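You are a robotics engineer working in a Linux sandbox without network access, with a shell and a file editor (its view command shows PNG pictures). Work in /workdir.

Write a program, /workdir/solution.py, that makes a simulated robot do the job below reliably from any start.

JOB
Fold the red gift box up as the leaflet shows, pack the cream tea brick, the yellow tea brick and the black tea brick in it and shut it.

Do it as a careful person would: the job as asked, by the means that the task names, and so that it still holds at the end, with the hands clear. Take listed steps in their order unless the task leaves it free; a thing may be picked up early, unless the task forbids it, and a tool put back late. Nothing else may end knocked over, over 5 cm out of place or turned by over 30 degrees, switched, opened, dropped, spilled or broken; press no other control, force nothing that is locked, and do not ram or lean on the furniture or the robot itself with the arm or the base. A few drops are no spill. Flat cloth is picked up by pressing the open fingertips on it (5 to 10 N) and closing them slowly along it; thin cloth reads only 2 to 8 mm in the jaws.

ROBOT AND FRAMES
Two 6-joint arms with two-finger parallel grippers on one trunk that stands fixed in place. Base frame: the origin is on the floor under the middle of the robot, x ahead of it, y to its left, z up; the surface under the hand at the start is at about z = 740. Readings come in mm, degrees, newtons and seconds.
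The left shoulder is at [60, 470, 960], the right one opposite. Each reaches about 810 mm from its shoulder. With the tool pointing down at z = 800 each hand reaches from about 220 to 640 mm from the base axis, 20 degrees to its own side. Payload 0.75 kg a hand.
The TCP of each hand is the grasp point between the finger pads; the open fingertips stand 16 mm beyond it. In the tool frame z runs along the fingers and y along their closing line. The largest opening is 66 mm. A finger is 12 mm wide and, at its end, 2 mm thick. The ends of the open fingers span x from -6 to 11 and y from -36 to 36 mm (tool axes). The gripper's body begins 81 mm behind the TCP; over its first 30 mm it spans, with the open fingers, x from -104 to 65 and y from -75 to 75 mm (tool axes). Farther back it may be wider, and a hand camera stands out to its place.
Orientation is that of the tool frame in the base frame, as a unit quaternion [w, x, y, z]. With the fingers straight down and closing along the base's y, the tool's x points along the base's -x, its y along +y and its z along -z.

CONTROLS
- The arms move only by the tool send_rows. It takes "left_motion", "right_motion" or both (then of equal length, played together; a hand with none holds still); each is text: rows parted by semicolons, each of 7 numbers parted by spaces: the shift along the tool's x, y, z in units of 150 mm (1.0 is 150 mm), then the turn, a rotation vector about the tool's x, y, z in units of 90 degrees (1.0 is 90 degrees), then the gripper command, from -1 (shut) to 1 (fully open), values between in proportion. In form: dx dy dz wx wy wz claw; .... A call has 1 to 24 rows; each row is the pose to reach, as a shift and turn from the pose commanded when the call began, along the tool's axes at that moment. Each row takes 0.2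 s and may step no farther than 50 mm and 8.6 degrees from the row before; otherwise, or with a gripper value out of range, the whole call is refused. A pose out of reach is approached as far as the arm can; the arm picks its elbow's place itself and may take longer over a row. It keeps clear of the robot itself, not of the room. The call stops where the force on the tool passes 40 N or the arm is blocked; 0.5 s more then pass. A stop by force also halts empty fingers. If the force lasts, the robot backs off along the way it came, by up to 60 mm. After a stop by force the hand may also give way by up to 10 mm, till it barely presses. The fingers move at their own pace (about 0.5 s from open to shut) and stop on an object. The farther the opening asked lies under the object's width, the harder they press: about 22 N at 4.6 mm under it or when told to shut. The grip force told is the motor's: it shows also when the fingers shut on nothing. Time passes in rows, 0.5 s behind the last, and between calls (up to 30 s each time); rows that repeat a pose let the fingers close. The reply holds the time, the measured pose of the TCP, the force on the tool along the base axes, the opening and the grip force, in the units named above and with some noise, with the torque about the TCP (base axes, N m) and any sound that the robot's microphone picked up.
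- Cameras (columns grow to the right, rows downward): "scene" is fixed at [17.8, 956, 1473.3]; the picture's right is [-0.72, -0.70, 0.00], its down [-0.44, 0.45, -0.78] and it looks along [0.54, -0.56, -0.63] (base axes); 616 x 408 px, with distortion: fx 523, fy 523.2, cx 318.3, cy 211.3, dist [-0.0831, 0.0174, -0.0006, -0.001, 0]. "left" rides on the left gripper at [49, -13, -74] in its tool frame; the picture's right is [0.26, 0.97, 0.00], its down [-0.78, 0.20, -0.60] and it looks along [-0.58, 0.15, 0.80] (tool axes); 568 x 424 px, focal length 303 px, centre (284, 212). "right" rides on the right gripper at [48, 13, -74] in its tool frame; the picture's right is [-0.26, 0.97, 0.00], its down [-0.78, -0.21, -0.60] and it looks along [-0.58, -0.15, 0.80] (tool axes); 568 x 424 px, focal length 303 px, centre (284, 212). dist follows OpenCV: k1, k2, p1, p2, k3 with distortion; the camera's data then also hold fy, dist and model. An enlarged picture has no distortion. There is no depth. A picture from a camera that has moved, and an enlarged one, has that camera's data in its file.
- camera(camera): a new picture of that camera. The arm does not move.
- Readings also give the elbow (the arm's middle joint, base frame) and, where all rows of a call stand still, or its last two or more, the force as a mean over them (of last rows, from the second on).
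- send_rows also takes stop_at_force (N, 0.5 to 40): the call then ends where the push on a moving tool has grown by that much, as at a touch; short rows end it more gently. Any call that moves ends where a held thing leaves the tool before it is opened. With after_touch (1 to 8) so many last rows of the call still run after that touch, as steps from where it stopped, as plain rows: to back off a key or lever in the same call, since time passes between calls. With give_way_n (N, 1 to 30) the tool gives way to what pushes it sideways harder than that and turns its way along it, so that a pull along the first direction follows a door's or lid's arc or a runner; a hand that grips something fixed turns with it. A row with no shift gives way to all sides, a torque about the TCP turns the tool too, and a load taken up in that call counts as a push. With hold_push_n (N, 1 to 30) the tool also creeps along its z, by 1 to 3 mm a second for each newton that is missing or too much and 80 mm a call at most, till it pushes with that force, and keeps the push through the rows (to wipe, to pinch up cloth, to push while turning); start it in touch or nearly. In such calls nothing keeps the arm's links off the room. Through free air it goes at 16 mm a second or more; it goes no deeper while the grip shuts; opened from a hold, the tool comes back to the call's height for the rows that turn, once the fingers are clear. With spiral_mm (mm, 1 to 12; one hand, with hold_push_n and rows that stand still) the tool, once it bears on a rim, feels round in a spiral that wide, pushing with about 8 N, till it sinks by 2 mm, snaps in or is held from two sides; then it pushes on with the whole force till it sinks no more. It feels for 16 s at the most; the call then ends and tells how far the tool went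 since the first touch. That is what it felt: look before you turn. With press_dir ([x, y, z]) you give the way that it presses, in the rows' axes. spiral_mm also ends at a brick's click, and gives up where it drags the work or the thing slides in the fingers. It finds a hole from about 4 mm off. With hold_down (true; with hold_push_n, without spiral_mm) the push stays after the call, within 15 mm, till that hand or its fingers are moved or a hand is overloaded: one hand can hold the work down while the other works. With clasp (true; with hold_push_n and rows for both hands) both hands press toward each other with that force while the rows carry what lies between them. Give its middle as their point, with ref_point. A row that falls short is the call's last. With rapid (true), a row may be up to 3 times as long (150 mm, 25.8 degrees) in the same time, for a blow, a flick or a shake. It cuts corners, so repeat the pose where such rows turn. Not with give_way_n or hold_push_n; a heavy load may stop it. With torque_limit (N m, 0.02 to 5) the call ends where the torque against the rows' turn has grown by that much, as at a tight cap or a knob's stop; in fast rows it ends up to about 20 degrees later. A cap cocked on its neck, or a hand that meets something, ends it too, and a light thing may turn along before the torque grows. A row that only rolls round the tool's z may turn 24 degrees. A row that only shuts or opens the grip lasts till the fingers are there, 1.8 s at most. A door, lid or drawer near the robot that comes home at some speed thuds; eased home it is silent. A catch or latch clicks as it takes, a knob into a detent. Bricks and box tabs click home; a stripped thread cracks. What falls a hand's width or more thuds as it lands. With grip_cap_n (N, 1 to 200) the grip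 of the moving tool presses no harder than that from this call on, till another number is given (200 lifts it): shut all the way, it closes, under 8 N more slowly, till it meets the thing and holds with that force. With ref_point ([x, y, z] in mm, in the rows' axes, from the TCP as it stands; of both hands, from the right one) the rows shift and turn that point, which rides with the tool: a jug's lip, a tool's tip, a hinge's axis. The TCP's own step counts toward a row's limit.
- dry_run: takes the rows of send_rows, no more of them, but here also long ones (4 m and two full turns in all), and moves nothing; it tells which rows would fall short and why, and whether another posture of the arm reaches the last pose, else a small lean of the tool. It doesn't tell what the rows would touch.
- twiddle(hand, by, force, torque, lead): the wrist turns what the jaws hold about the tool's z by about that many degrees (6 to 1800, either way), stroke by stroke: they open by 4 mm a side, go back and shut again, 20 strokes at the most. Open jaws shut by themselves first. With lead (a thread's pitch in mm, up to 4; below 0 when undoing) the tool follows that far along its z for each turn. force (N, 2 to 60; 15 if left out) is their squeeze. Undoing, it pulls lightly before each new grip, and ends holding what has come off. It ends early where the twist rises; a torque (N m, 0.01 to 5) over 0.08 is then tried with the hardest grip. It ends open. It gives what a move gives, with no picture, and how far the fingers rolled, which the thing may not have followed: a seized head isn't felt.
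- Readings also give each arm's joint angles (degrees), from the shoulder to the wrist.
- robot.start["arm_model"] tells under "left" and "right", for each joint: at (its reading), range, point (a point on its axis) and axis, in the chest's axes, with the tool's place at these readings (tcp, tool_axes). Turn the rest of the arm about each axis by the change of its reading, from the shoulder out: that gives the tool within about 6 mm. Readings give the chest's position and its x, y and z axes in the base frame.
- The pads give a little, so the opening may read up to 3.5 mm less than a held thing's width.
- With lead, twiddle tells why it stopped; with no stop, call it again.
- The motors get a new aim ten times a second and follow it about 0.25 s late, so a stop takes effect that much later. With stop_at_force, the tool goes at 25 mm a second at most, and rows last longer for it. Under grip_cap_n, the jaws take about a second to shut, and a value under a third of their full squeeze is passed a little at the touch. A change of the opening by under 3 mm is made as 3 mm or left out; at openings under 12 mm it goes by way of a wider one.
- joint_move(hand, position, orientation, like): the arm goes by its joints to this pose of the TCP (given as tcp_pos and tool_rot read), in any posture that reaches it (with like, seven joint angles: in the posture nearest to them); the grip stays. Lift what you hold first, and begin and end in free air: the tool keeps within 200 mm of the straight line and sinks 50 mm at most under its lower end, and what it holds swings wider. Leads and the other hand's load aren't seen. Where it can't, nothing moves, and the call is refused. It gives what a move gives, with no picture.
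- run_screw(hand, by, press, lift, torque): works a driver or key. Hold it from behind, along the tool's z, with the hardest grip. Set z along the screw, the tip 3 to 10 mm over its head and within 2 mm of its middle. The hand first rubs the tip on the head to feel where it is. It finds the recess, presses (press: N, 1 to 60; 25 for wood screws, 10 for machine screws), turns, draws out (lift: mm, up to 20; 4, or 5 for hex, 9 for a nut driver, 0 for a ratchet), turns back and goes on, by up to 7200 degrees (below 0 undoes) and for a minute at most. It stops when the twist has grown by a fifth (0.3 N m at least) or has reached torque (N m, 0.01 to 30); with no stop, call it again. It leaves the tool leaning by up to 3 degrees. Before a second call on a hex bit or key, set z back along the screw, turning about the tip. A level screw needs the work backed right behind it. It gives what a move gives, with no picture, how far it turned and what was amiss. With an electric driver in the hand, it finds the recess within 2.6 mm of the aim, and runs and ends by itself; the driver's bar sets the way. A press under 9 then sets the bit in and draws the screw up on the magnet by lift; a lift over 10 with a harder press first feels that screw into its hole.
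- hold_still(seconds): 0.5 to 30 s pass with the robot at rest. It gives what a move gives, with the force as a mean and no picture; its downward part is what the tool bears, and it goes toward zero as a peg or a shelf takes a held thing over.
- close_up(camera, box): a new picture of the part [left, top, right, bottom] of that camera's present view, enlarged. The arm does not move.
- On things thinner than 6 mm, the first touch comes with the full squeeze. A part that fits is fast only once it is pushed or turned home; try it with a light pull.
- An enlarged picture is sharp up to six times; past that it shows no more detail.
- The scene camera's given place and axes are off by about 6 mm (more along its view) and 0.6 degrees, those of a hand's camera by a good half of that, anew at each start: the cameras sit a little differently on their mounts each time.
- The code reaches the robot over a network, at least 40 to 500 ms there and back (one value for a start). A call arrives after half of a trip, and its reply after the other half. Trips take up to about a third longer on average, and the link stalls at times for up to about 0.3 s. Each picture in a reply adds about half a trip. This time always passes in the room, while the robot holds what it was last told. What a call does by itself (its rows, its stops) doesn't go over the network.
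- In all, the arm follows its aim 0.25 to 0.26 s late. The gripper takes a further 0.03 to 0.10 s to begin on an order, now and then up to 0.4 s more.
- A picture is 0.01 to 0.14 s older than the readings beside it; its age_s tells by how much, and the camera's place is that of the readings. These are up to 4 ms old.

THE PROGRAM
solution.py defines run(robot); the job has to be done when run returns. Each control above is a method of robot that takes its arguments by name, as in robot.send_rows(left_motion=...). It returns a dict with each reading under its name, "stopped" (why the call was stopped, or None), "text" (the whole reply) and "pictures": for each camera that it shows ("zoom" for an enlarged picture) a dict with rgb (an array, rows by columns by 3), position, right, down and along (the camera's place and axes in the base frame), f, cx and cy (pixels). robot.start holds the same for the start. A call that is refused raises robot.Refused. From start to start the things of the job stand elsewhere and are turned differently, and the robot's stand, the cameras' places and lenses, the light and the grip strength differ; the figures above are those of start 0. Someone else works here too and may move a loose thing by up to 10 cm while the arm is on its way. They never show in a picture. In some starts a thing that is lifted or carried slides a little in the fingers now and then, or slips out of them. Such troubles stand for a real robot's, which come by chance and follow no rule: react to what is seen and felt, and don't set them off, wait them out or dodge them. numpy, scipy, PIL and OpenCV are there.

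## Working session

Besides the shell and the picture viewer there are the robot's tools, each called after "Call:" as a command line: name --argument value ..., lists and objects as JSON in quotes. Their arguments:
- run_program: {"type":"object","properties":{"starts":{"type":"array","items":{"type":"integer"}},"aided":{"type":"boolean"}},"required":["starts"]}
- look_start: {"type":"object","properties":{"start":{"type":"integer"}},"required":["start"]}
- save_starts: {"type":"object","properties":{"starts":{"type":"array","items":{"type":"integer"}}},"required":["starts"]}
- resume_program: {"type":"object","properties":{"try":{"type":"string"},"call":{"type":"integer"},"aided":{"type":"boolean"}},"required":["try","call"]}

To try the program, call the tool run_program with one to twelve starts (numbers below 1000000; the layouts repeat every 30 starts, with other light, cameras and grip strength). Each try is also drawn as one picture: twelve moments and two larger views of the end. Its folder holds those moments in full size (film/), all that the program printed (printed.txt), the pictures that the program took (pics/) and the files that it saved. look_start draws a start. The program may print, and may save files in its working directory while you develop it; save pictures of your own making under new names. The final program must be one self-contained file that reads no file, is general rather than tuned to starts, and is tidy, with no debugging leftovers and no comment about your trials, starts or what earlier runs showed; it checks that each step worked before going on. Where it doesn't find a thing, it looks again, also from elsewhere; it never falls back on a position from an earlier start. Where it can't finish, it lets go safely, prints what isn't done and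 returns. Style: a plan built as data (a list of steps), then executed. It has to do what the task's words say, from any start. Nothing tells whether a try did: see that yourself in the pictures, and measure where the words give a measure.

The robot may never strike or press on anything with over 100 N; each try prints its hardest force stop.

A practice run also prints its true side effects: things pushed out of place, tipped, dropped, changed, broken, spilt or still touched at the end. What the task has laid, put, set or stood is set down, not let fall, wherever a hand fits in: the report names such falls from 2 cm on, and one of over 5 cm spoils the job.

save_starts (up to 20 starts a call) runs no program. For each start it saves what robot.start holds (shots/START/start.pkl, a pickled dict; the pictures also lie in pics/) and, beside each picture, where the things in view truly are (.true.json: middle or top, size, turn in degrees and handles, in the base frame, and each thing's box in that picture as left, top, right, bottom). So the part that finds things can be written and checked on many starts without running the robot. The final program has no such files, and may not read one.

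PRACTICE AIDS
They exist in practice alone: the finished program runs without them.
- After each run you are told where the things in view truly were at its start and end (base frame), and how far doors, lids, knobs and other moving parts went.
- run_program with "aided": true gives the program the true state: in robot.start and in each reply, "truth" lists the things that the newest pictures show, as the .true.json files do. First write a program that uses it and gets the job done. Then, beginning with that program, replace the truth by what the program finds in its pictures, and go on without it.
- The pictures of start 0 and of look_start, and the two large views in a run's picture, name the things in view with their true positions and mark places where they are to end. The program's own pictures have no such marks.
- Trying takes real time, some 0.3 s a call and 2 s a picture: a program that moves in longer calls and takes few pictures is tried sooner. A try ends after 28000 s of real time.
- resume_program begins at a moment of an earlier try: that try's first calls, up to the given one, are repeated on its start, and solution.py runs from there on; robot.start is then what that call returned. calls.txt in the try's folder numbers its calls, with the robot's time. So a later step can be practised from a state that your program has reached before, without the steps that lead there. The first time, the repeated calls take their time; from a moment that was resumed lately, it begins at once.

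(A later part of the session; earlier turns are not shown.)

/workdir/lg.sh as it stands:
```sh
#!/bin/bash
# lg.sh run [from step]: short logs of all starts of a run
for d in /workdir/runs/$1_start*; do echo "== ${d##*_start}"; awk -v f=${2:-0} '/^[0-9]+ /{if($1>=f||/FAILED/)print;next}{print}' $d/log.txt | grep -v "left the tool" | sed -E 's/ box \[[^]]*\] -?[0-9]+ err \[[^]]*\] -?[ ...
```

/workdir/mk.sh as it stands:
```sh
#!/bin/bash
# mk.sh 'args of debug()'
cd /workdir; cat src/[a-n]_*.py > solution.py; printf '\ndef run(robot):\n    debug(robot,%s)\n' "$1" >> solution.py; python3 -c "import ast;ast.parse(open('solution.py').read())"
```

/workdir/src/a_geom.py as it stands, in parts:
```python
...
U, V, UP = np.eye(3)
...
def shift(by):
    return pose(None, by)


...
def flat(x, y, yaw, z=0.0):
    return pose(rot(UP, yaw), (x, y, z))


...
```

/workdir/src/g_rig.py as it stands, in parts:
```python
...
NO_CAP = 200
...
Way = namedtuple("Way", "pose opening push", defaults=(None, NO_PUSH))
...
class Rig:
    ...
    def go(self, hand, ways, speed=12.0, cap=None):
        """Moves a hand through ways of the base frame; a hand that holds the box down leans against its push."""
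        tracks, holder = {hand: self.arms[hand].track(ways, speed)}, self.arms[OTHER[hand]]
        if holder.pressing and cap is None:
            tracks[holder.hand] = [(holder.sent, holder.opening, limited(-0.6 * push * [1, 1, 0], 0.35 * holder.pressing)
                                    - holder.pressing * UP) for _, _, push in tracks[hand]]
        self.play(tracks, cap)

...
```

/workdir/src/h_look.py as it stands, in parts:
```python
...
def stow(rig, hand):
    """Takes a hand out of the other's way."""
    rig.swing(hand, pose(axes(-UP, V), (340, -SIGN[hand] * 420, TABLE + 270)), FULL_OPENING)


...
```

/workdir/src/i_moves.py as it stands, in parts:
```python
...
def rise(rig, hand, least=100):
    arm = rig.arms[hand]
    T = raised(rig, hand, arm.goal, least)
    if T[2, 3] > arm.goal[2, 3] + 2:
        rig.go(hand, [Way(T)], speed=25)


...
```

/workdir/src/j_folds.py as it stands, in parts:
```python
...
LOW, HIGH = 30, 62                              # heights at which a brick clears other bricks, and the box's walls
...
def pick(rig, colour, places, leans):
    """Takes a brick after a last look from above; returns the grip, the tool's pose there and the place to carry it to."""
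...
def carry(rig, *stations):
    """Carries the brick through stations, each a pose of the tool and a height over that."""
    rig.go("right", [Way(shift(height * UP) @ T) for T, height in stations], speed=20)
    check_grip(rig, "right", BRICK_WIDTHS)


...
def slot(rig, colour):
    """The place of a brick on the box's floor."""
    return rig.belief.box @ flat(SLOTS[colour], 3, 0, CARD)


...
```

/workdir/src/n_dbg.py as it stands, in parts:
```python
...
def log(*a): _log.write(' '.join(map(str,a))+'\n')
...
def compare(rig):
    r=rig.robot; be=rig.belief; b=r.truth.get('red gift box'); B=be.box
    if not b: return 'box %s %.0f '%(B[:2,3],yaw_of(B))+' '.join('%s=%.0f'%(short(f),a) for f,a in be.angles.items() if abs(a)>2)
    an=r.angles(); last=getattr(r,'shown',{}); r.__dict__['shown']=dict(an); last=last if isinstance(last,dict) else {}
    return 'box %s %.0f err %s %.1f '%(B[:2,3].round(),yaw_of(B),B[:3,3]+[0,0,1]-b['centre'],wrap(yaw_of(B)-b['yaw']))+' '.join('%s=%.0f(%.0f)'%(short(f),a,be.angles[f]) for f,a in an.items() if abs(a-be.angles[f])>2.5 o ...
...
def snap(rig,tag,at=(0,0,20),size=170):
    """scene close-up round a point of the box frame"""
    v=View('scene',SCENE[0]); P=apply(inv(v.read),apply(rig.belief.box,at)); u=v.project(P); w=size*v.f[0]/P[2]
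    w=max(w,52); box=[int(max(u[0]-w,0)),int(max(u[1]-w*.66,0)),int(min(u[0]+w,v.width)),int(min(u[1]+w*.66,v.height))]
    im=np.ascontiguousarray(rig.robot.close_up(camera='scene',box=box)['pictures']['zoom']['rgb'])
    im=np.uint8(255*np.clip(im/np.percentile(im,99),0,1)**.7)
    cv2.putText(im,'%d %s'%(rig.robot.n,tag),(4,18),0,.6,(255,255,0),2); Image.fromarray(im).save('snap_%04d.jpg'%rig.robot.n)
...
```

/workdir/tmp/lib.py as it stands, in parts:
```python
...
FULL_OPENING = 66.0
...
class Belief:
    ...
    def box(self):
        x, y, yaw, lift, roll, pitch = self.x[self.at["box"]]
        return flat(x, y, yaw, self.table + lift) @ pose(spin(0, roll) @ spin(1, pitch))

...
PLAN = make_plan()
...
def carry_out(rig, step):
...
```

Call:
run_program --starts '[1003,1033,1025]' --aided true

```text
start 1003: the program ran to its end; ended at 1694 s after 1038 calls; force stops 0; side effects: none; picture: runs/127_start1003/film.png
truly, at the start (base frame, mm): red gift box middle [295.0, 214.0, 741.0], turned 11.0 degrees; tea brick middle [382.0, -250.0, 749.0], turned -97.0 degrees; red gift box inside top [295.0, 216.0, 743.0], turned 11.0 degrees; tea brick middle [337.0, -158.0, 749.0], turned -96.0 degrees; tea brick middle [402.0, 14.0, 749.0], turned 14.0 degrees; red gift box right side middle [417.0, 238.0, 741.0], turned to 0.0 degrees (shut 90.0, open 0.0); red gift box right front ear middle [433.0, 152.0, 741.0], turned to -0.0 degrees (shut 90.0, open 0.0); red gift box front wall middle [311.0, 132.0, 741.0], turned to -0.0 degrees (shut 90.0, open 0.0); red gift box wall top middle [316.0, 106.0, 741.0], turned to -0.0 degrees (shut 90.0, open 0.0); red gift box right back ear middle [401.0, 320.0, 741.0], turned to 0.0 degrees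 (shut 90.0, open 0.0); red gift box back wall middle [280.0, 297.0, 741.0], turned to -0.0 degrees (shut 90.0, open 0.0); red gift box inner wall middle [321.0, 81.0, 741.0], turned to -0.0 degrees (shut 90.0, open 0.0); red gift box right lid wing middle [376.0, 399.0, 741.0], turned to 0.0 degrees (shut 90.0, open 0.0); red gift box left side middle [173.0, 191.0, 741.0], turned to 0.0 degrees (shut 90.0, open 0.0); red gift box lid middle [265.0, 375.0, 741.0], turned to -0.0 degrees (shut 90.0, open 0.0); red gift box left front ear middle [190.0, 106.0, 741.0], turned to -0.0 degrees (shut 90.0, open 0.0)
truly, at the end (base frame, mm): red gift box middle [406.0, -72.0, 741.0], turned 2.0 degrees; red gift box inside top [406.0, -70.0, 743.0], turned 2.0 degrees; red gift box wall top middle [407.0, -130.0, 787.0], turned to 88.5 degrees (shut 90.0, open 0.0); red gift box left lid wing middle [308.0, -70.0, 770.0], turned to 89.2 degrees (shut 90.0, open 0.0); red gift box left side middle [304.0, -75.0, 764.0], turned to 90.3 degrees (shut 90.0, open 0.0); red gift box lid flap middle [407.0, -122.0, 768.0], turned to 86.5 degrees (shut 90.0, open 0.0); red gift box front wall middle [407.0, -134.0, 764.0], turned to 89.3 degrees (shut 90.0, open 0.0); red gift box inner wall middle [407.0, -127.0, 765.0], turned to 90.6 degrees (shut 90.0, open 0.0); red gift box lid middle [406.0, -65.0, 786.0], turned to 93.0 degrees (shut 90.0, open 0.0); red gift box back wall middle [404.0, -9.0, 764.0], turned to 87.2 degrees (shut 90.0, open 0.0); red gift box right side middle [507.0, -69.0, 764.0], turned to 90.9 degrees (shut 90.0, open 0.0); leaflet middle [675.0, 517.0, 873.0], turned -84.0 degrees
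truly, parts that move: red gift box right side turns from 90 (shut) to 0 (open) degrees: 0 at the start, -1.7 to 158.1 on the way, 90.9 at the end; red gift box right front ear turns from 90 (shut) to 0 (open) degrees: -0 at the start, -68.8 to 135.4 on the way, 89.6 at the end; red gift box front wall turns from 90 (shut) to 0 (open) degrees: -0 at the start, -0 to 90.6 on the way, 89.3 at the end; red gift box wall top turns from 90 (shut) to 0 (open) degrees: -0 at the start, -0 to 98.5 on the way, 88.5 at the end; red gift box right back ear turns from 90 (shut) to 0 (open) degrees: 0 at the start, -68.8 to 172 on the way, 89.4 at the end; red gift box back wall turns from 90 (shut) to 0 (open) degrees: -0 at the start, -2.1 to 91 on the way, 87.2 at the end; red gift box inner wall turns from 90 (shut) to 0 (open) degrees: -0 at the start, -0 to 110.6 on the way, 90.6 at the end; red gift box right lid wing turns from 90 (shut) to 0 (open) degrees: 0 at the start, 0 to 172 on the way, 92.3 at the end

start 1033: the program ran to its end; ended at 1759 s after 1151 calls; force stops 0; side effects: none; picture: runs/127_start1033/film.png
truly, at the start (base frame, mm): red gift box middle [295.0, 215.0, 741.0], turned 11.0 degrees; tea brick middle [382.0, -250.0, 749.0], turned -97.0 degrees; red gift box inside top [295.0, 216.0, 743.0], turned 11.0 degrees; tea brick middle [338.0, -158.0, 749.0], turned -96.0 degrees; tea brick middle [402.0, 14.0, 749.0], turned 14.0 degrees; red gift box right side middle [417.0, 238.0, 741.0], turned to 0.0 degrees (shut 90.0, open 0.0); red gift box right back ear middle [401.0, 320.0, 741.0], turned to 0.0 degrees (shut 90.0, open 0.0); red gift box right front ear middle [433.0, 152.0, 741.0], turned to -0.0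 degrees (shut 90.0, open 0.0); red gift box right lid wing middle [376.0, 399.0, 741.0], turned to 0.0 degrees (shut 90.0, open 0.0); red gift box back wall middle [280.0, 297.0, 741.0], turned to -0.0 degrees (shut 90.0, open 0.0); red gift box front wall middle [311.0, 132.0, 741.0], turned to -0.0 degrees (shut 90.0, open 0.0); red gift box lid middle [265.0, 375.0, 741.0], turned to -0.0 degrees (shut 90.0, open 0.0); red gift box wall top middle [316.0, 106.0, 741.0], turned to -0.0 degrees (shut 90.0, open 0.0); red gift box inner wall middle [321.0, 81.0, 741.0], turned to -0.0 degrees (shut 90.0, open 0.0); red gift box lid flap middle [251.0, 448.0, 741.0], turned to 0.0 degrees (shut 90.0, open 0.0); leaflet middle [674.0, 517.0, 873.0], turned -84.0 degrees
truly, at the end (base frame, mm): red gift box middle [401.0, -68.0, 741.0], turned 1.0 degrees; red gift box inside top [401.0, -67.0, 743.0], turned 1.0 degrees; red gift box wall top middle [402.0, -127.0, 787.0], turned to 88.0 degrees (shut 90.0, open 0.0); red gift box left lid wing middle [304.0, -65.0, 770.0], turned to 88.8 degrees (shut 90.0, open 0.0); red gift box left side middle [300.0, -70.0, 764.0], turned to 90.3 degrees (shut 90.0, open 0.0); red gift box lid flap middle [402.0, -119.0, 768.0], turned to 86.6 degrees (shut 90.0, open 0.0); red gift box front wall middle [402.0, -130.0, 764.0], turned to 89.3 degrees (shut 90.0, open 0.0); red gift box inner wall middle [402.0, -123.0, 765.0], turned to 91.1 degrees (shut 90.0, open 0.0); red gift box lid middle [401.0, -61.0, 786.0], turned to 92.9 degrees (shut 90.0, open 0.0); red gift box back wall middle [401.0, -6.0, 764.0], turned to 87.2 degrees (shut 90.0, open 0.0); red gift box right side middle [502.0, -67.0, 764.0], turned to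 91.5 degrees (shut 90.0, open 0.0); leaflet middle [674.0, 517.0, 873.0], turned -84.0 degrees
truly, parts that move: red gift box right side turns from 90 (shut) to 0 (open) degrees: 0 at the start, -1.7 to 157.5 on the way, 91.5 at the end; red gift box right back ear turns from 90 (shut) to 0 (open) degrees: 0 at the start, -66 to 172 on the way, 89.4 at the end; red gift box right front ear turns from 90 (shut) to 0 (open) degrees: -0 at the start, -66.1 to 135.9 on the way, 89.6 at the end; red gift box right lid wing turns from 90 (shut) to 0 (open) degrees: 0 at the start, 0 to 172 on the way, 92.5 at the end; red gift box back wall turns from 90 (shut) to 0 (open) degrees: -0 at the start, -1.2 to 91 on the way, 87.2 at the end; red gift box front wall turns from 90 (shut) to 0 (open) degrees: -0 at the start, -0 to 90.6 on the way, 89.3 at the end; red gift box lid turns from 90 (shut) to 0 (open) degrees: -0 at the start, -0 to 92.9 on the way, 92.9 at the end; red gift box wall top turns from 90 (shut) to 0 (open) degrees: -0 at the start, -0 to 98.2 on the way, 88 at the end
pack the black brick: the right hand does not hold what it should (opening 0 mm)
pack the black brick: the right hand does not hold what it should (opening 0 mm)

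start 1025: the program ran to its end; ended at 1694 s after 1037 calls; force stops 0; side effects: none; picture: runs/127_start1025/film.png
truly, at the start (base frame, mm): red gift box middle [376.0, 238.0, 741.0], turned -142.0 degrees; tea brick middle [429.0, -98.0, 749.0], turned 118.0 degrees; red gift box inside top [377.0, 237.0, 743.0], turned -142.0 degrees; tea brick middle [350.0, -234.0, 749.0], turned -53.0 degrees; tea brick middle [566.0, -131.0, 749.0], turned -164.0 degrees; red gift box back wall middle [428.0, 172.0, 741.0], turned to -0.0 degrees (shut 90.0, open 0.0); red gift box left side middle [474.0, 315.0, 741.0], turned to 0.0 degrees (shut 90.0, open 0.0); red gift box front wall middle [324.0, 305.0, 741.0], turned to -0.0 degrees (shut 90.0, open 0.0); red gift box left back ear middle [525.0, 249.0, 741.0], turned to 0.0 degrees (shut 90.0, open 0.0); red gift box wall top middle [308.0, 325.0, 741.0], turned to -0.0 degrees (shut 90.0, open 0.0); red gift box left front ear middle [420.0, 383.0, 741.0], turned to -0.0 degrees (shut 90.0, open 0.0); red gift box lid middle [477.0, 110.0, 741.0], turned to -0.0 degrees (shut 90.0, open 0.0); red gift box inner wall middle [292.0, 345.0, 741.0], turned to -0.0 degrees (shut 90.0, open 0.0); red gift box right side middle [278.0, 162.0, 741.0], turned to 0.0 degrees (shut 90.0, open 0.0); red gift box left lid wing middle [568.0, 178.0, 741.0], turned to 0.0 degrees (shut 90.0, open 0.0); red gift box right back ear middle [330.0, 96.0, 741.0], turned to 0.0 degrees (shut 90.0, open 0.0)
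truly, at the end (base frame, mm): red gift box middle [405.0, -76.0, 741.0], turned 1.0 degrees; red gift box wall top middle [407.0, -135.0, 787.0], turned to 84.7 degrees (shut 90.0, open 0.0); red gift box left lid wing middle [308.0, -74.0, 770.0], turned to 89.1 degrees (shut 90.0, open 0.0); red gift box left side middle [304.0, -78.0, 764.0], turned to 90.7 degrees (shut 90.0, open 0.0); red gift box lid flap middle [406.0, -126.0, 768.0], turned to 86.6 degrees (shut 90.0, open 0.0); red gift box front wall middle [407.0, -138.0, 764.0], turned to 89.4 degrees (shut 90.0, open 0.0); red gift box inner wall middle [407.0, -131.0, 765.0], turned to 94.4 degrees (shut 90.0, open 0.0); red gift box lid middle [405.0, -69.0, 786.0], turned to 92.9 degrees (shut 90.0, open 0.0); red gift box back wall middle [404.0, -13.0, 764.0], turned to 87.2 degrees (shut 90.0, open 0.0); red gift box right side middle [506.0, -74.0, 764.0], turned to 91.5 degrees (shut 90.0, open 0.0)
truly, parts that move: red gift box back wall turns from 90 (shut) to 0 (open) degrees: -0 at the start, -1.2 to 90.7 on the way, 87.2 at the end; red gift box left side turns from 90 (shut) to 0 (open) degrees: 0 at the start, -0.9 to 158.9 on the way, 90.7 at the end; red gift box front wall turns from 90 (shut) to 0 (open) degrees: -0 at the start, -0 to 90.6 on the way, 89.4 at the end; red gift box left back ear turns from 90 (shut) to 0 (open) degrees: 0 at the start, -71 to 172 on the way, 89.4 at the end; red gift box wall top turns from 90 (shut) to 0 (open) degrees: -0 at the start, -0 to 98.5 on the way, 84.7 at the end; red gift box left front ear turns from 90 (shut) to 0 (open) degrees: -0 at the start, -71.1 to 135.5 on the way, 89.6 at the end; red gift box lid turns from 90 (shut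) to 0 (open) degrees: -0 at the start, -0 to 92.9 on the way, 92.9 at the end; red gift box inner wall turns from 90 (shut) to 0 (open) degrees: -0 at the start, -0 to 109.8 on the way, 94.4 at the end
```

```bash
cd /workdir; ./lg.sh 127 22; for s in 1033; do awk '/== 23 /,/== 27 /' runs/127_start$s/trace.txt | cut -c1-170; done
```

```text
== 1003
   [670] send<press_ridge<seat_tabs ['heard: click, click']
22 raise back wall [908 1493s] back=36(35) lid=18(20)
23 pack cream brick [928 1525s] 
24 pack yellow brick [947 1549s] 
25 pack black brick [966 1574s] 
26 check bricks [971 1582s] 
27 tuck lid in [1018 1645s] back=87(88) lid=92(89) flap=88(89) rs=91(88) rbe=89(102)
28 press lid flush [1038 1694s] lid=93(90) rs=91(88) rbe=89(102)
== 1025
   [672] send<press_ridge<seat_tabs ['heard: click, click']
22 raise back wall [909 1503s] top=85(89) inner=94(91) back=36(36) lid=18(18) rw=94(91)
23 pack cream brick [929 1536s] top=85(89) inner=94(91) rw=94(91)
24 pack yellow brick [948 1562s] top=85(89) inner=94(91) rw=94(91)
25 pack black brick [967 1587s] top=85(89) inner=94(91) rw=94(91)
26 check bricks [972 1595s] top=85(89) inner=94(91) rw=94(91)
27 tuck lid in [1017 1658s] top=85(89) inner=94(91) back=87(88) lid=89(89) flap=90(89) rs=92(89) rbe=89(100) lbe=89(93)
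28 press lid flush [1037 1694s] top=85(89) inner=94(91) lid=93(91) flap=87(89) rbe=89(100) lbe=89(93)
== 1033
   [691] send<press_ridge<seat_tabs ['heard: click, click']
22 raise back wall [929 1455s] back=35(34) lid=19(19) rw=94(91)
23 pack cream brick [949 1487s] rw=94(91)
24 pack yellow brick [968 1510s] rw=94(91)
!! pack black brick: right hand does not hold what it should (opening 0 mm)
!! pack black brick: right hand does not hold what it should (opening 0 mm)
25 pack black brick [1079 1659s] rw=94(91)
26 check bricks [1084 1666s] rw=94(91)
27 tuck lid in [1131 1726s] back=87(88) lid=92(91) flap=88(89) rbe=89(100)
28 press lid flush [1151 1759s] rbe=89(100)
== 23 pack the cream brick
930 1459s send<swing<stow l[-62 488 255] lag[0 0 -1] w65.8 F[-6 1 -6 0] | 
931 1459s allows<can_travel<carrying_plan | 
932 1464s send<swing<travel r[ 33 -172 238] lag[56 -39 -31] w65.8 F[-11 -7 -5 0] | 
933 1466s send<swing<travel r[ 88 -211 206] lag[1 0 1] w65.8 F[-15 -7 -4 0] | 
934 1469s send<travel<pick r[ 90 -213 53] lag[-1 2 -2] w65.8 F[3 1 4 0] | 
935 1469s spot<pick<move_brick | 
   spot cream [ 491. -276.] err [-3.  -0.5  0.8] 0 tilt 0(0); yellow [ 414. -277.] err [-2.5  0.   0.8] 0 tilt 0(0)
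936 1470s send<pick<move_brick r[ 87 -211 25] lag[0 0 -1] w53.8 F[4 1 4 0] | 
937 1471s send<pick<move_brick r[ 88 -211 7] lag[-1 0 -1] w53.8 F[4 0 5 0] | 
938 1473s send<pick<move_brick r[ 88 -210 6] lag[-1 0 0] w43.4 F[6 3 6 13] | 
939 1476s send<carry<convey r[-52 -124 69] lag[0 2 2] w43.4 F[-2 -2 -9 12] | 
940 1476s grip_as_seen<convey<move_brick | 
   spot cream [ 351. -191.] err [-2.7 -0.5 -1.3] -1 tilt 1(0)
941 1479s send<carry<convey r[-52 0 70] lag[0 3 1] w43.4 F[-9 -14 0 13] | 
942 1479s grip_as_seen<convey<move_brick | 
   spot cream [350. -67.] err [-2.   0.  -0.1] -0 tilt 2(0)
943 1479s take_of_box<look<convey | 
   look r 24/30 [-0.1  0.4 -0.3] d0.003
944 1480s send<carry<convey r[-52 1 67] lag[0 1 1] w43.4 F[0 -1 4 12] | 
945 1482s send<lower<move_brick r[-52 0 9] lag[0 2 -0] w43.4 F[-1 0 9 13] | 
946 1483s send<let_loose<move_brick r[-53 0 7] lag[1 2 2] w51.5 F[1 0 4 0] | 
947 1485s send<let_loose<move_brick r[-52 0 62] lag[0 2 2] w66.0 F[-1 -3 -7 0] | 
948 1485s spot<let_loose<move_brick | 
   spot cream [350. -67.] err [-1.6 -0.3  0.2] -1 tilt 0(0)
949 1487s send<rise<let_loose r[-52 2 205] lag[0 1 2] w66.0 F[-2 -2 -7 0] | 
== 24 pack the yellow brick
950 1488s send<swing<stow l[-60 488 257] lag[-2 0 -3] w65.8 F[-1 0 -1 0] | 
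951 1488s allows<can_travel<carrying_plan | 
952 1490s send<swing<travel r[ 10 -210 207] lag[0 0 -0] w66.0 F[12 8 2 0] | 
953 1492s send<travel<pick r[ 12 -211 52] lag[-1 1 -1] w66.0 F[4 1 4 0] | 
954 1492s spot<pick<move_brick | 
   spot yellow [ 414. -277.] err [-3.   0.   0.8] 0 tilt 0(0); black [ 333. -276.] err [-2.   1.5  0.8] 0 tilt 0(0)
955 1494s send<pick<move_brick r[ 11 -212 26] lag[-1 2 -1] w54.3 F[3 2 4 0] | 
956 1495s send<pick<move_brick r[ 10 -213 7] lag[0 2 -1] w54.3 F[4 2 4 0] | 
957 1496s send<pick<move_brick r[ 11 -212 7] lag[-1 2 -0] w43.4 F[-1 -1 6 13] | 
958 1499s send<carry<convey r[ -1 -123 69] lag[1 1 2] w43.4 F[-1 -3 -7 13] | 
959 1499s grip_as_seen<convey<move_brick | 
   spot yellow [ 403. -187.] err [-2.2 -0.4  0.1] -1 tilt 2(0)
960 1502s send<carry<convey r[-1 -2 69] lag[1 2 2] w43.4 F[-11 -15 0 12] | 
961 1502s grip_as_seen<convey<move_brick | 
   spot yellow [401. -66.] err [-1.7 -0.5 -1.2] -1 tilt 1(0)
962 1502s take_of_box<look<convey | 
   look r 40/61 [0.1 0.5 0.5] d0.010
963 1504s send<carry<convey r[-1 -1 66] lag[1 2 2] w43.4 F[-3 -2 3 12] | 
964 1505s send<lower<move_brick r[0 0 9] lag[0 1 -0] w43.4 F[5 3 10 12] | 
965 1506s send<let_loose<move_brick r[0 0 8] lag[0 0 1] w51.5 F[2 2 4 0] | 
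966 1508s send<let_loose<move_brick r[-1 0 62] lag[1 1 2] w66.0 F[-2 -4 -5 0] | 
967 1508s spot<let_loose<move_brick | 
   spot yellow [402. -65.] err [-2.1 -0.4  0.2] -1 tilt 0(0); cream [347. -68.] err [-2.1  0.2  0.2] -1 tilt 0(0)
968 1510s send<rise<let_loose r[-1 -1 206] lag[1 1 1] w66.0 F[-3 -3 -6 0] | 
== 25 pack the black brick
969 1511s send<swing<stow l[-60 488 257] lag[-1 0 -3] w65.8 F[0 0 0 0] | 
970 1511s allows<can_travel<carrying_plan | 
971 1514s send<swing<travel r[-71 -210 206] lag[0 1 0] w66.0 F[9 8 2 0] | 
972 1516s send<travel<pick r[-70 -211 52] lag[-1 2 -1] w66.0 F[3 2 5 0] | 
973 1516s spot<pick<move_brick | 
   spot black [ 332. -276.] err [-3.   1.5  0.8] 1 tilt 0(0)
974 1518s send<pick<move_brick r[-72 -210 25] lag[0 1 -0] w54.1 F[3 2 5 0] | 
975 1519s send<pick<move_brick r[-71 -210 8] lag[0 1 -2] w54.1 F[4 3 4 0] | 
976 1521s send<pick<move_brick r[-72 -210 8] lag[0 1 -1] w43.4 F[3 3 11 12] | 
977 1523s send<carry<convey r[-26 -177 37] lag[78 55 34] w0.8 F[0 1 0 0] | 
978 1524s anchor<anchor_both<carry l[-60 488 256] lag[0 0 0] w65.8 F[-1 0 -2 0] | 
979 1525s anchor<anchor_both<carry r[-26 -177 37] lag[0 0 -0] w0.5 F[-3 -2 -1 0] | 
980 1527s send<carry<convey r[ 51 -123 70] lag[1 1 1] w0.5 F[-1 -2 -7 0] | 
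981 1528s send<withdraw<back_off r[ 52 -122 139] lag[0 0 2] w0.5 F[-2 -1 -7 0] | 
982 1529s send<rise<let_go r[ 51 -123 205] lag[1 1 2] w0.5 F[-1 0 -7 0] | 
983 1530s send<loosen<let_go l[-60 488 257] lag[0 0 -0] w65.8 F[-1 -1 -1 0] | 
984 1534s send<swing<stow r[-68 -353 255] lag[0 1 -1] w65.5 F[11 3 4 0] | 
985 1534s allows<face<tour | 
986 1538s send<swing<face l[-38 125 226] lag[1 -1 -2] w65.8 F[-11 15 -4 0] | 
987 1538s take_of_box<tour<survey | 
988 1538s allows<face<tour | 
989 1541s send<swing<face l[-114 237 284] lag[1 -1 3] w65.8 F[ 6 -10 3 0] | 
990 1541s take_of_box<tour<survey | 
991 1544s send<swing<stow l[-63 486 251] lag[1 1 3] w65.8 F[11 -3 1 0] | 
992 1544s allows<face<tour | 
993 1547s send<swing<face r[-42 -28 221] lag[1 2 3] w65.5 F[-11 -14 -4 0] | 
994 1547s take_of_box<tour<survey | 
995 1547s allows<face<tour | 
996 1550s send<swing<face r[-124 -133 286] lag[0 0 0] w65.5 F[7 9 6 0] | 
997 1550s take_of_box<tour<survey | 
   refind llrr 853/894 
   read_box llrr 848/894 
   read True 0.7s misfits []
998 1552s send<swing<stow l[-65 488 251] lag[3 0 2] w65.8 F[3 -1 -3 0] | 
999 1552s allows<face<look_over | 
1000 1554s send<swing<face r[-36 -98 208] lag[0 2 1] w65.5 F[-10 -11 -5 0] | 
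1001 1554s spot<look_over<find_brick | 
   spot yellow [403. -64.] err [-1.   0.5 -2.8] -1 tilt 0(0); cream [347. -66.] err [-2.   1.5 -2.8] 0 tilt 0(0)
1002 1557s send<swing<stow l[-65 488 252] lag[3 0 2] w65.8 F[4 -1 -3 0] | 
1003 1557s allows<face<look_over | 
1004 1558s send<swing<face r[-35 -97 209] lag[-1 1 1] w65.5 F[-9 -8 -3 0] | 
1005 1558s spot<look_over<find_brick | 
   spot yellow [403. -64.] err [-1.   0.5 -2.8] -1 tilt 0(0); cream [347. -67.] err [-2.   1.  -2.8] 0 tilt 0(0)
1006 1560s send<swing<stow l[-65 488 253] lag[3 0 1] w65.8 F[2 -1 -2 0] | 
1007 1560s allows<face<look_over | 
1008 1563s send<swing<face r[64 -56 216] lag[1 0 -0] w65.5 F[-17 -14 -6 0] | 
1009 1563s spot<look_over<find_brick | 
   spot yellow [402. -64.] err [-2.   1.  -2.8] -1 tilt 0(0)
1010 1565s send<swing<stow l[-65 488 253] lag[3 0 1] w65.8 F[3 0 -1 0] | 
1011 1565s allows<face<look_over | 
1012 1569s send<swing<face r[-49 -227 210] lag[1 0 -0] w65.5 F[11 7 0 0] | 
1013 1569s spot<look_over<find_brick | 
   spot black [ 334. -275.] err [-3.5  1.   0.2] -1 tilt 0(0)
1014 1571s send<swing<stow l[-65 488 253] lag[3 0 1] w65.8 F[3 0 -1 0] | 
1015 1571s allows<can_travel<carrying_plan | 
1016 1575s send<swing<travel r[-67 -210 207] lag[-3 3 -0] w65.5 F[12 6 2 0] | 
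1017 1577s send<swing<travel r[-70 -207 207] lag[1 0 -0] w65.5 F[11 6 2 0] | 
1018 1579s send<travel<pick r[-69 -207 52] lag[0 -1 -1] w65.5 F[3 2 5 0] | 
1019 1579s spot<pick<move_brick | 
   spot black [ 335. -275.] err [-3.   1.   0.2] -1 tilt 0(0)
1020 1581s send<pick<move_brick r[-69 -207 24] lag[0 0 -0] w53.6 F[3 3 4 0] | 
1021 1582s send<pick<move_brick r[-69 -207 6] lag[0 0 -0] w53.6 F[3 2 5 0] | 
1022 1583s send<pick<move_brick r[-69 -207 5] lag[1 0 1] w43.4 F[4 2 7 12] | 
1023 1586s send<carry<convey r[-24 -174 36] lag[76 52 35] w20.0 F[2 1 1 0] | 
1024 1586s anchor<anchor_both<carry l[-65 488 254] lag[0 0 0] w65.8 F[2 0 3 0] | 
1025 1587s anchor<anchor_both<carry r[-25 -175 36] lag[0 0 -0] w0.0 F[-3 -2 -2 0] | 
1026 1589s send<carry<convey r[ 53 -124 68] lag[-1 2 3] w0.0 F[-2 -2 -6 0] | 
1027 1590s send<withdraw<back_off r[ 51 -124 138] lag[1 2 3] w0.0 F[-2 -3 -7 0] | 
1028 1592s send<rise<let_go r[ 50 -124 204] lag[2 2 3] w0.0 F[-1 -1 -7 0] | 
1029 1593s send<loosen<let_go l[-65 488 253] lag[0 0 0] w65.8 F[0 -1 -1 0] | 
1030 1597s send<swing<stow r[-67 -353 252] lag[-1 1 1] w65.8 F[10 3 4 0] | 
1031 1597s allows<face<tour | 
1032 1600s send<swing<face l[-38 125 225] lag[1 -1 -1] w65.8 F[-11 14 -5 0] | 
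1033 1600s take_of_box<tour<survey | 
1034 1600s allows<face<tour | 
1035 1604s send<swing<face l[-115 235 284] lag[1 1 2] w65.8 F[ 6 -10 3 0] | 
1036 1604s take_of_box<tour<survey | 
1037 1606s send<swing<stow l[-62 488 252] lag[0 0 2] w65.8 F[10 -1 1 0] | 
1038 1606s allows<face<tour | 
1039 1610s send<swing<face r[-42 -27 225] lag[2 1 -1] w65.8 F[-10 -13 -4 0] | 
1040 1610s take_of_box<tour<survey | 
1041 1610s allows<face<tour | 
1042 1612s send<swing<face r[-123 -134 284] lag[0 0 2] w65.8 F[7 9 4 0] | 
1043 1612s take_of_box<tour<survey | 
   refind llrr 846/897 
   read_box llrr 844/896 
   read True 0.7s misfits []
1044 1614s send<swing<stow l[-64 489 251] lag[2 -1 2] w65.8 F[4 0 -4 0] | 
1045 1614s allows<face<look_over | 
1046 1616s send<swing<face r[-37 -97 208] lag[1 1 2] w65.8 F[-11 -11 -4 0] | 
1047 1616s spot<look_over<find_brick | 
   spot yellow [403. -64.] err [-1.   0.5 -2.8] -1 tilt 0(0); cream [347. -67.] err [-2.   1.  -2.8] 0 tilt 0(0)
1048 1619s send<swing<stow l[-64 489 252] lag[1 -1 2] w65.8 F[4 -1 -2 0] | 
1049 1619s allows<face<look_over | 
1050 1620s send<swing<face r[-36 -96 209] lag[0 0 1] w65.8 F[-8 -8 -3 0] | 
1051 1620s spot<look_over<find_brick | 
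   spot yellow [403. -64.] err [-1.   0.5 -2.8] -1 tilt 0(0); cream [347. -67.] err [-2.   1.  -2.8] 0 tilt 0(0)
1052 1622s send<swing<stow l[-64 489 252] lag[1 -1 1] w65.8 F[4 -1 -2 0] | 
1053 1622s allows<face<look_over | 
1054 1624s send<swing<face r[65 -56 215] lag[1 -1 1] w65.8 F[-19 -16 -8 0] | 
1055 1624s spot<look_over<find_brick | 
   spot yellow [402. -64.] err [-2.   0.5 -2.8] -1 tilt 0(0)
1056 1627s send<swing<stow l[-64 489 253] lag[2 -1 1] w65.8 F[3 -1 -1 0] | 
1057 1627s allows<face<look_over | 
1058 1630s send<swing<face r[-48 -227 210] lag[-1 0 0] w65.8 F[10 7 2 0] | 
1059 1630s spot<look_over<find_brick | 
   spot black [ 338. -272.] err [-3.   1.   0.2] 0 tilt 0(0)
1060 1632s send<swing<stow l[-64 489 253] lag[2 -2 1] w65.8 F[3 -1 -1 0] | 
1061 1632s allows<can_travel<carrying_plan | 
1062 1637s send<swing<travel r[-64 -207 207] lag[-2 3 -0] w65.8 F[10 7 3 0] | 
1063 1638s send<swing<travel r[-66 -204 207] lag[0 0 0] w65.8 F[11 5 2 0] | 
1064 1641s send<travel<pick r[-67 -204 53] lag[1 0 -2] w65.8 F[3 2 5 0] | 
1065 1641s spot<pick<move_brick | 
   spot black [ 338. -271.] err [-2.5  1.5  0.2] 0 tilt 0(0)
1066 1642s send<pick<move_brick r[-65 -203 24] lag[0 -1 -0] w54.3 F[5 1 4 0] | 
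1067 1643s send<pick<move_brick r[-65 -204 6] lag[0 0 0] w54.3 F[2 2 5 0] | 
1068 1645s send<pick<move_brick r[-66 -203 5] lag[0 -1 1] w43.4 F[0 1 5 13] | 
1069 1648s send<carry<convey r[ 51 -122 68] lag[1 0 3] w43.4 F[-3 -2 -7 13] | 
1070 1648s grip_as_seen<convey<move_brick | 
   spot black [ 453. -194.] err [-3.5 -2.  -3.8] 1 tilt 3(0)
1071 1651s send<carry<convey r[52 4 70] lag[1 3 1] w43.4 F[-16 -17 0 12] | 
1072 1651s grip_as_seen<convey<move_brick | 
   spot black [453. -67.] err [-2.7 -1.1 -4.2] 0 tilt 3(1)
1073 1651s take_of_box<look<convey | 
   look r 35/40 [ 0.4 -0.2  0.2] d0.007
1074 1652s send<carry<convey r[52 5 65] lag[1 2 3] w43.4 F[5 7 3 12] | 
1075 1654s send<lower<move_brick r[51 5 7] lag[2 2 2] w43.4 F[7 6 9 13] | 
1076 1655s send<let_loose<move_brick r[51 5 6] lag[2 2 3] w51.5 F[-6 -7 3 0] | x=403
1077 1657s send<let_loose<move_brick r[51 6 63] lag[2 1 1] w66.0 F[-3 -3 -6 0] | 
1078 1657s spot<let_loose<move_brick | 
   spot black [452. -63.] err [-1.8  1.1  0.2] -1 tilt 0(0); yellow [397. -65.] err [-0.8 -0.3  0.2] 0 tilt 0(0)
1079 1659s send<rise<let_loose r[51 7 206] lag[2 -1 1] w66.0 F[-18 -18 -7 0] | 
== 26 check the bricks
1080 1660s send<swing<stow l[-64 489 255] lag[2 -2 -1] w65.8 F[0 0 -2 0] | 
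1081 1660s allows<face<look_over | 
1082 1664s send<swing<face r[10 -24 160] lag[-25 -22 -23] w66.0 F[16 17 1 0] | 
1083 1666s send<swing<face r[-14 -47 136] lag[-1 0 0] w66.0 F[13 15 -1 0] | 
1084 1666s spot<look_over<count_bricks | 
   spot cream [346. -68.] err [-1.2  0.2  0.2] 0 tilt 0(0); black [452. -64.] err [-2.2  0.2  0.2] -1 tilt 0(0); yellow [397. -66.] err [-1.2 -0.8  0.2] 0 tilt 0(0)
== 27 tuck the lid in
```

```bash
cd /workdir && cat > src/m_exp.py <<'EOF'
def spill(rig,colour,u,v,z,yaw=0):
    grip,here,place=pick(rig,colour,lambda o:[slot(rig,colour)],(0,))
    T=rig.belief.box@flat(u,v,yaw,z)@grip
    carry(rig,(here,HIGH),(T,HIGH-z),(T,0))
    rig.go("right",[Way(T,FULL_OPENING)]*3,cap=NO_CAP); rig.bricks.clear()
    rig.go("right",[Way(shift(60*UP)@T)]); rise(rig,"right"); stow(rig,'right'); snap(rig,'spilt')
    log('spilt',[(b['centre'],b['yaw'],b['tilt']) for b in rig.robot.bricks])
    for k in (24,25,26):
        rig.robot.tr.write('== %d %s\n'%(k,PLAN[k].what)); ok=carry_out(rig,PLAN[k])
        log(k,ok,rig.robot.n,rig.robot.clock,compare(rig),[(b['centre'],b['yaw'],b['tilt']) for b in rig.robot.bricks]); snap(rig,str(k))
        if not ok: break
EOF
./mk.sh 'ck=("127.1003",928),stop=24,after=lambda rig:spill(rig,"yellow",0,-32,51)'
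```

```text
(no output)
```

Call:
resume_program --try "127_start1003" --call 928 --aided true

```text
start 1003: the program ran to its end; ended at 1795 s after 179 calls; force stops 0; side effects: none; picture: runs/128_start1003/film.png
truly, at the start (base frame, mm): red gift box middle [295.0, 214.0, 741.0], turned 11.0 degrees; tea brick middle [382.0, -250.0, 749.0], turned -97.0 degrees; red gift box inside top [295.0, 216.0, 743.0], turned 11.0 degrees; tea brick middle [337.0, -158.0, 749.0], turned -96.0 degrees; tea brick middle [402.0, 14.0, 749.0], turned 14.0 degrees; red gift box right side middle [417.0, 238.0, 741.0], turned to 0.0 degrees (shut 90.0, open 0.0); red gift box right front ear middle [433.0, 152.0, 741.0], turned to -0.0 degrees (shut 90.0, open 0.0); red gift box front wall middle [311.0, 132.0, 741.0], turned to -0.0 degrees (shut 90.0, open 0.0); red gift box wall top middle [316.0, 106.0, 741.0], turned to -0.0 degrees (shut 90.0, open 0.0); red gift box right back ear middle [401.0, 320.0, 741.0], turned to 0.0 degrees (shut 90.0, open 0.0); red gift box back wall middle [280.0, 297.0, 741.0], turned to -0.0 degrees (shut 90.0, open 0.0); red gift box inner wall middle [321.0, 81.0, 741.0], turned to -0.0 degrees (shut 90.0, open 0.0); red gift box right lid wing middle [376.0, 399.0, 741.0], turned to 0.0 degrees (shut 90.0, open 0.0); red gift box left side middle [173.0, 191.0, 741.0], turned to 0.0 degrees (shut 90.0, open 0.0); red gift box lid middle [265.0, 375.0, 741.0], turned to -0.0 degrees (shut 90.0, open 0.0); red gift box left front ear middle [190.0, 106.0, 741.0], turned to -0.0 degrees (shut 90.0, open 0.0)
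truly, at the end (base frame, mm): red gift box middle [407.0, -71.0, 741.0], turned 1.0 degrees; tea brick middle [351.0, -70.0, 752.0], turned -179.0 degrees; red gift box inside top [407.0, -70.0, 743.0], turned 1.0 degrees; tea brick middle [404.0, -71.0, 752.0], turned -179.0 degrees; tea brick middle [461.0, -65.0, 752.0], turned 1.0 degrees; red gift box wall top middle [409.0, -130.0, 787.0], turned to 88.4 degrees (shut 90.0, open 0.0); red gift box inner wall middle [409.0, -126.0, 765.0], turned to 90.7 degrees (shut 90.0, open 0.0); red gift box front wall middle [409.0, -133.0, 764.0], turned to 89.4 degrees (shut 90.0, open 0.0); red gift box left front ear middle [336.0, -132.0, 764.0], turned to 89.6 degrees (shut 90.0, open 0.0); red gift box right front ear middle [481.0, -128.0, 764.0], turned to 89.6 degrees (shut 90.0, open 0.0); red gift box left side middle [306.0, -74.0, 764.0], turned to 90.3 degrees (shut 90.0, open 0.0); red gift box left back ear middle [329.0, -20.0, 764.0], turned to 100.6 degrees (shut 90.0, open 0.0); red gift box right side middle [508.0, -69.0, 764.0], turned to 90.8 degrees (shut 90.0, open 0.0); red gift box right back ear middle [482.0, -16.0, 764.0], turned to 100.6 degrees (shut 90.0, open 0.0); red gift box back wall middle [405.0, 9.0, 755.0], turned to 36.4 degrees (shut 90.0, open 0.0); red gift box lid middle [404.0, 59.0, 814.0], turned to 18.0 degrees (shut 90.0, open 0.0)
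truly, parts that move: red gift box right side turns from 90 (shut) to 0 (open) degrees: 0 at the start, -1.7 to 158.1 on the way, 90.8 at the end; red gift box right front ear turns from 90 (shut) to 0 (open) degrees: -0 at the start, -68.8 to 135.4 on the way, 89.6 at the end; red gift box front wall turns from 90 (shut) to 0 (open) degrees: -0 at the start, -0 to 90.6 on the way, 89.4 at the end; red gift box wall top turns from 90 (shut) to 0 (open) degrees: -0 at the start, -0 to 98.5 on the way, 88.4 at the end; red gift box right back ear turns from 90 (shut) to 0 (open) degrees: 0 at the start, -68.8 to 172 on the way, 100.6 at the end; red gift box back wall turns from 90 (shut) to 0 (open) degrees: -0 at the start, -2.1 to 76.2 on the way, 36.4 at the end; red gift box inner wall turns from 90 (shut) to 0 (open) degrees: -0 at the start, -0 to 110.6 on the way, 90.7 at the end; red gift box right lid wing turns from 90 (shut) to 0 (open) degrees: 0 at the start, 0 to 172 on the way, 93.5 at the end
```

```bash
cd /workdir; cat runs/128_start1003/log.txt | cut -c1-250; grep -v "allows\|stow" runs/128_start1003/trace.txt | cut -c1-150 | sed -n 8,110p; ls runs/128_start1003/snap*
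```

```text
spilt [([356.0, -70.0, 752.0], -177.0, 0), ([406.0, -102.0, 776.0], -178.0, 45), ([336.0, -279.0, 749.0], 0.0, 0)]
24 True 1080 1760.9 box [405. -69.] 2 err [-1.8  1.7 -0.6] -0.4 front=89(90) top=88(89) inner=91(91) back=36(35) lid=18(20) flap=56(55) rs=91(92) rfe=90(89) rbe=101(101) rw=94(92) ls=90(91) lfe=90(90) lbe=101(101) lw=90(91) [([351.0, -70.0, 752.0], -
25 True 1100 1785.8 box [405. -69.] 2 err [-1.8  1.7 -0.6] 0.6  [([351.0, -70.0, 752.0], -179.0, 0), ([404.0, -71.0, 752.0], -179.0, 0), ([461.0, -65.0, 752.0], 1.0, 0)]
26 True 1106 1794.0 box [405. -69.] 2 err [-1.8  1.7 -0.6] 0.6  [([351.0, -70.0, 752.0], -179.0, 0), ([404.0, -71.0, 752.0], -179.0, 0), ([461.0, -65.0, 752.0], 1.0, 0)]
937 1539s send<carry<spill r[-3 -35 54] lag[3 3 3] w43.4 F[-5 -5 2 12] | 
938 1541s send<spill<<lambda> r[-3 -35 54] lag[3 3 3] w66.1 F[3 2 1 0] | 
939 1543s send<spill<<lambda> r[0 -33 115] lag[0 1 2] w66.1 F[-1 -3 -8 0] | 
940 1544s send<rise<spill r[-1 -32 206] lag[1 0 3] w66.1 F[-1 -1 -8 0] | 
942 1549s snap<spill<<lambda> | lw=90
== 24 pack the yellow brick
945 1552s send<swing<face r[-42 -96 210] lag[1 2 -0] w66.1 F[-11 -11 -5 0] | lbe=101
946 1552s spot<look_over<find_brick | 
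   spot cream [354. -67.] err [-2.   3.  -3.7] -3 tilt 0(0)
949 1556s send<swing<face r[-41 -94 210] lag[0 0 -0] w66.1 F[-8 -9 -2 0] | 
950 1556s spot<look_over<find_brick | 
   spot cream [354. -68.] err [-2.   2.  -3.7] -1 tilt 0(0)
953 1561s send<swing<face r[60 -57 216] lag[2 1 1] w66.1 F[-20 -16 -7 0] | 
954 1561s spot<look_over<find_brick | 
   spot 
957 1568s send<swing<face r[-56 -225 210] lag[-1 1 -0] w66.1 F[11 6 2 0] | 
958 1568s spot<look_over<find_brick | 
   spot black [ 334. -278.] err [-2.5  1.5 -0.7] 0 tilt 0(0)
961 1573s send<swing<face r[-42 -96 209] lag[1 2 1] w66.1 F[-10 -11 -4 0] | 
962 1573s spot<look_over<find_brick | 
   spot cream [354. -68.] err [-2.   2.5 -3.7] -2 tilt 0(0)
965 1578s send<swing<face r[61 -57 215] lag[0 0 1] w66.1 F[-19 -16 -7 0] | 
966 1578s spot<look_over<find_brick | 
   spot 
969 1584s send<swing<face r[-56 -226 209] lag[-1 1 1] w66.1 F[11 7 3 0] | 
970 1584s spot<look_over<find_brick | 
   spot black [ 334. -278.] err [-2.5  1.5 -0.7] 0 tilt 0(0)
973 1590s send<swing<face r[-92 30 208] lag[-1 2 1] w66.1 F[-10 -18 -5 0] | 
974 1590s spot<look_over<find_brick | 
   spot cream [354. -68.] err [-2.   1.5 -3.7] 0 tilt 0(0)
977 1595s send<swing<face r[101 -177 209] lag[0 2 1] w66.1 F[-19 -9 -6 0] | 
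978 1595s spot<look_over<find_brick | 
   spot 
981 1600s send<swing<face r[ 0 46 227] lag[1 -1 -3] w66.1 F[8 10 0 0] | 
982 1600s spot<look_over<find_brick | 
   spot 
985 1606s send<swing<face r[-171 -145 209] lag[-1 0 1] w66.1 F[7 9 2 0] | 
986 1606s spot<look_over<find_brick | 
   spot black [ 334. -276.] err [-2.5  2.5 -0.7] 0 tilt 0(0); cream [354. -68.] err [-1.5  2.5 -3.7] 0 tilt 0(0)
989 1613s send<swing<face r[77 -14 223] lag[2 1 2] w66.1 F[-19 -16 -7 0] | 
990 1613s spot<look_over<find_brick | 
   spot 
993 1620s send<swing<face r[-157 -335 214] lag[-11 -6 -4] w66.1 F[9 4 4 0] | 
994 1621s send<swing<face r[-168 -340 209] lag[-1 0 1] w66.1 F[9 4 3 0] | 
995 1621s spot<look_over<find_brick | 
   spot 
998 1625s send<swing<face r[-192 -286 209] lag[-2 1 1] w66.1 F[7 4 1 0] | 
999 1625s spot<look_over<find_brick | 
   spot black [ 334. -276.] err [-2.5  2.5 -0.7] 0 tilt 0(0)
1002 1631s send<swing<face r[-176 -11 209] lag[0 2 1] w66.1 F[-6 -13 -5 0] | 
1003 1631s spot<look_over<find_brick | 
   spot cream [354. -68.] err [-2.   2.5 -3.7] 0 tilt 0(0)
1006 1637s send<swing<face r[-173 121 215] lag[1 1 1] w66.1 F[-8 -25 -8 0] | 
1007 1637s spot<look_over<find_brick | 
   spot 
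1010 1642s send<swing<face r[-23 -76 134] lag[-1 0 0] w66.1 F[11 12 -1 0] | 
1011 1642s spot<look_over<find_brick | 
   spot cream [353. -68.] err [-3.   1.5 -3.7] 2 tilt 0(0)
1014 1647s send<swing<face r[84 -38 141] lag[1 1 1] w66.1 F[-20 -17 -4 0] | 
1015 1647s spot<look_over<find_brick | 
   spot 
1018 1652s send<swing<face r[-34 -211 133] lag[-2 0 1] w66.1 F[11 6 -1 0] | 
1019 1652s spot<look_over<find_brick | 
   spot black [ 333. -278.] err [-3.   1.5 -0.7] 0 tilt 0(0)
1022 1658s send<swing<face r[-79 50 133] lag[-1 3 1] w66.1 F[-11 -19 -2 0] | 
1023 1658s spot<look_over<find_brick | 
   spot cream [354. -68.] err [-2.5  2.  -3.7] 0 tilt 0(0)
1026 1662s send<swing<face r[122 -166 133] lag[2 1 0] w66.1 F[-21 -9 -2 0] | 
1027 1662s spot<look_over<find_brick | 
   spot 
1030 1666s send<swing<face r[29 78 154] lag[-1 2 4] w66.1 F[-15 -19 -4 0] | 
1031 1666s spot<look_over<find_brick | 
   spot 
1034 1672s send<swing<face r[-157 -125 131] lag[-1 0 2] w66.1 F[7 10 0 0] | 
1035 1672s spot<look_over<find_brick | 
   spot black [ 333. -276.] err [-3.   2.5 -0.7] 0 tilt 0(0); cream [354. -68.] err [-1.5  2.5 -3.7] 0 tilt 0(0)
1038 1678s send<swing<face r[99 4 158] lag[0 1 2] w66.1 F[-19 -15 -4 0] | 
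1039 1678s spot<look_over<find_brick | 
   spot 
1042 1684s send<swing<face r[-131 -327 137] lag[-15 -5 -3] w66.1 F[10 3 0 0] | 
1043 1685s send<swing<face r[-142 -333 134] lag[-3 1 -0] w66.1 F[9 4 -1 0] | 
1044 1685s spot<look_over<find_brick | 
   spot 
1047 1689s send<swing<face r[-172 -271 133] lag[-3 1 1] w66.1 F[8 4 -3 0] | 
1048 1689s spot<look_over<find_brick | 
   spot black [ 333. -277.] err [-3.   2.  -0.7] 0 tilt 0(0)
1051 1694s send<swing<face r[-168 13 132] lag[1 2 2] w66.1 F[-6 -14 -1 0] | 
1052 1694s spot<look_over<find_brick | 
   spot cream [354. -68.] err [-1.5  2.5 -3.7] -1 tilt 0(0)
1055 1699s send<swing<face r[-163 150 140] lag[0 1 2] w66.1 F[-8 -26 -5 0] | 
1056 1699s spot<look_over<find_brick | 
   spot 
1059 1703s send<swing<face r[ 6 -63 119] lag[0 1 0] w66.1 F[17 16 -2 0] | 
1060 1703s look_for_leaning<find_brick<pick | 
   spot yellow [ 404. -106.] err [-2.4  2.4 -6.1] -1 tilt 45(45); cream [350. -65.] err [-5.4  4.2 -9.4] 0 tilt 6(0)
1063 1736s send<rise<travel r[ 7 -63 207] lag[-1 1 2] w66.1 F[-19 -19 -7 0] | 
1064 1740s send<swing<travel r[-1 -42 208] lag[-1 9 0] w66.1 F[11 11 0 0] | 
1065 1742s send<swing<travel r[-2 -33 208] lag[-1 0 1] w66.1 F[18 21 5 0] | 
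1066 1744s send<travel<pick r[-2 -33 74] lag[-1 0 -1] w66.1 F[4 3 4 0] | 
1067 1744s spot<pick<move_brick | 
   spot yellow [ 403. -109.] err [-3.1 -0.5 -5.3] -1 tilt 42(45)
1068 1746s send<pick<move_brick r[-2 -36 47] lag[-2 0 -0] w54.4 F[9 11 0 0] | 
1069 1748s send<pick<move_brick r[-2 -36 29] lag[-2 0 -0] w54.4 F[3 4 4 0] | 
runs/128_start1003/snap_0942.jpg
runs/128_start1003/snap_1081.jpg
runs/128_start1003/snap_1101.jpg
runs/128_start1003/snap_1107.jpg
```

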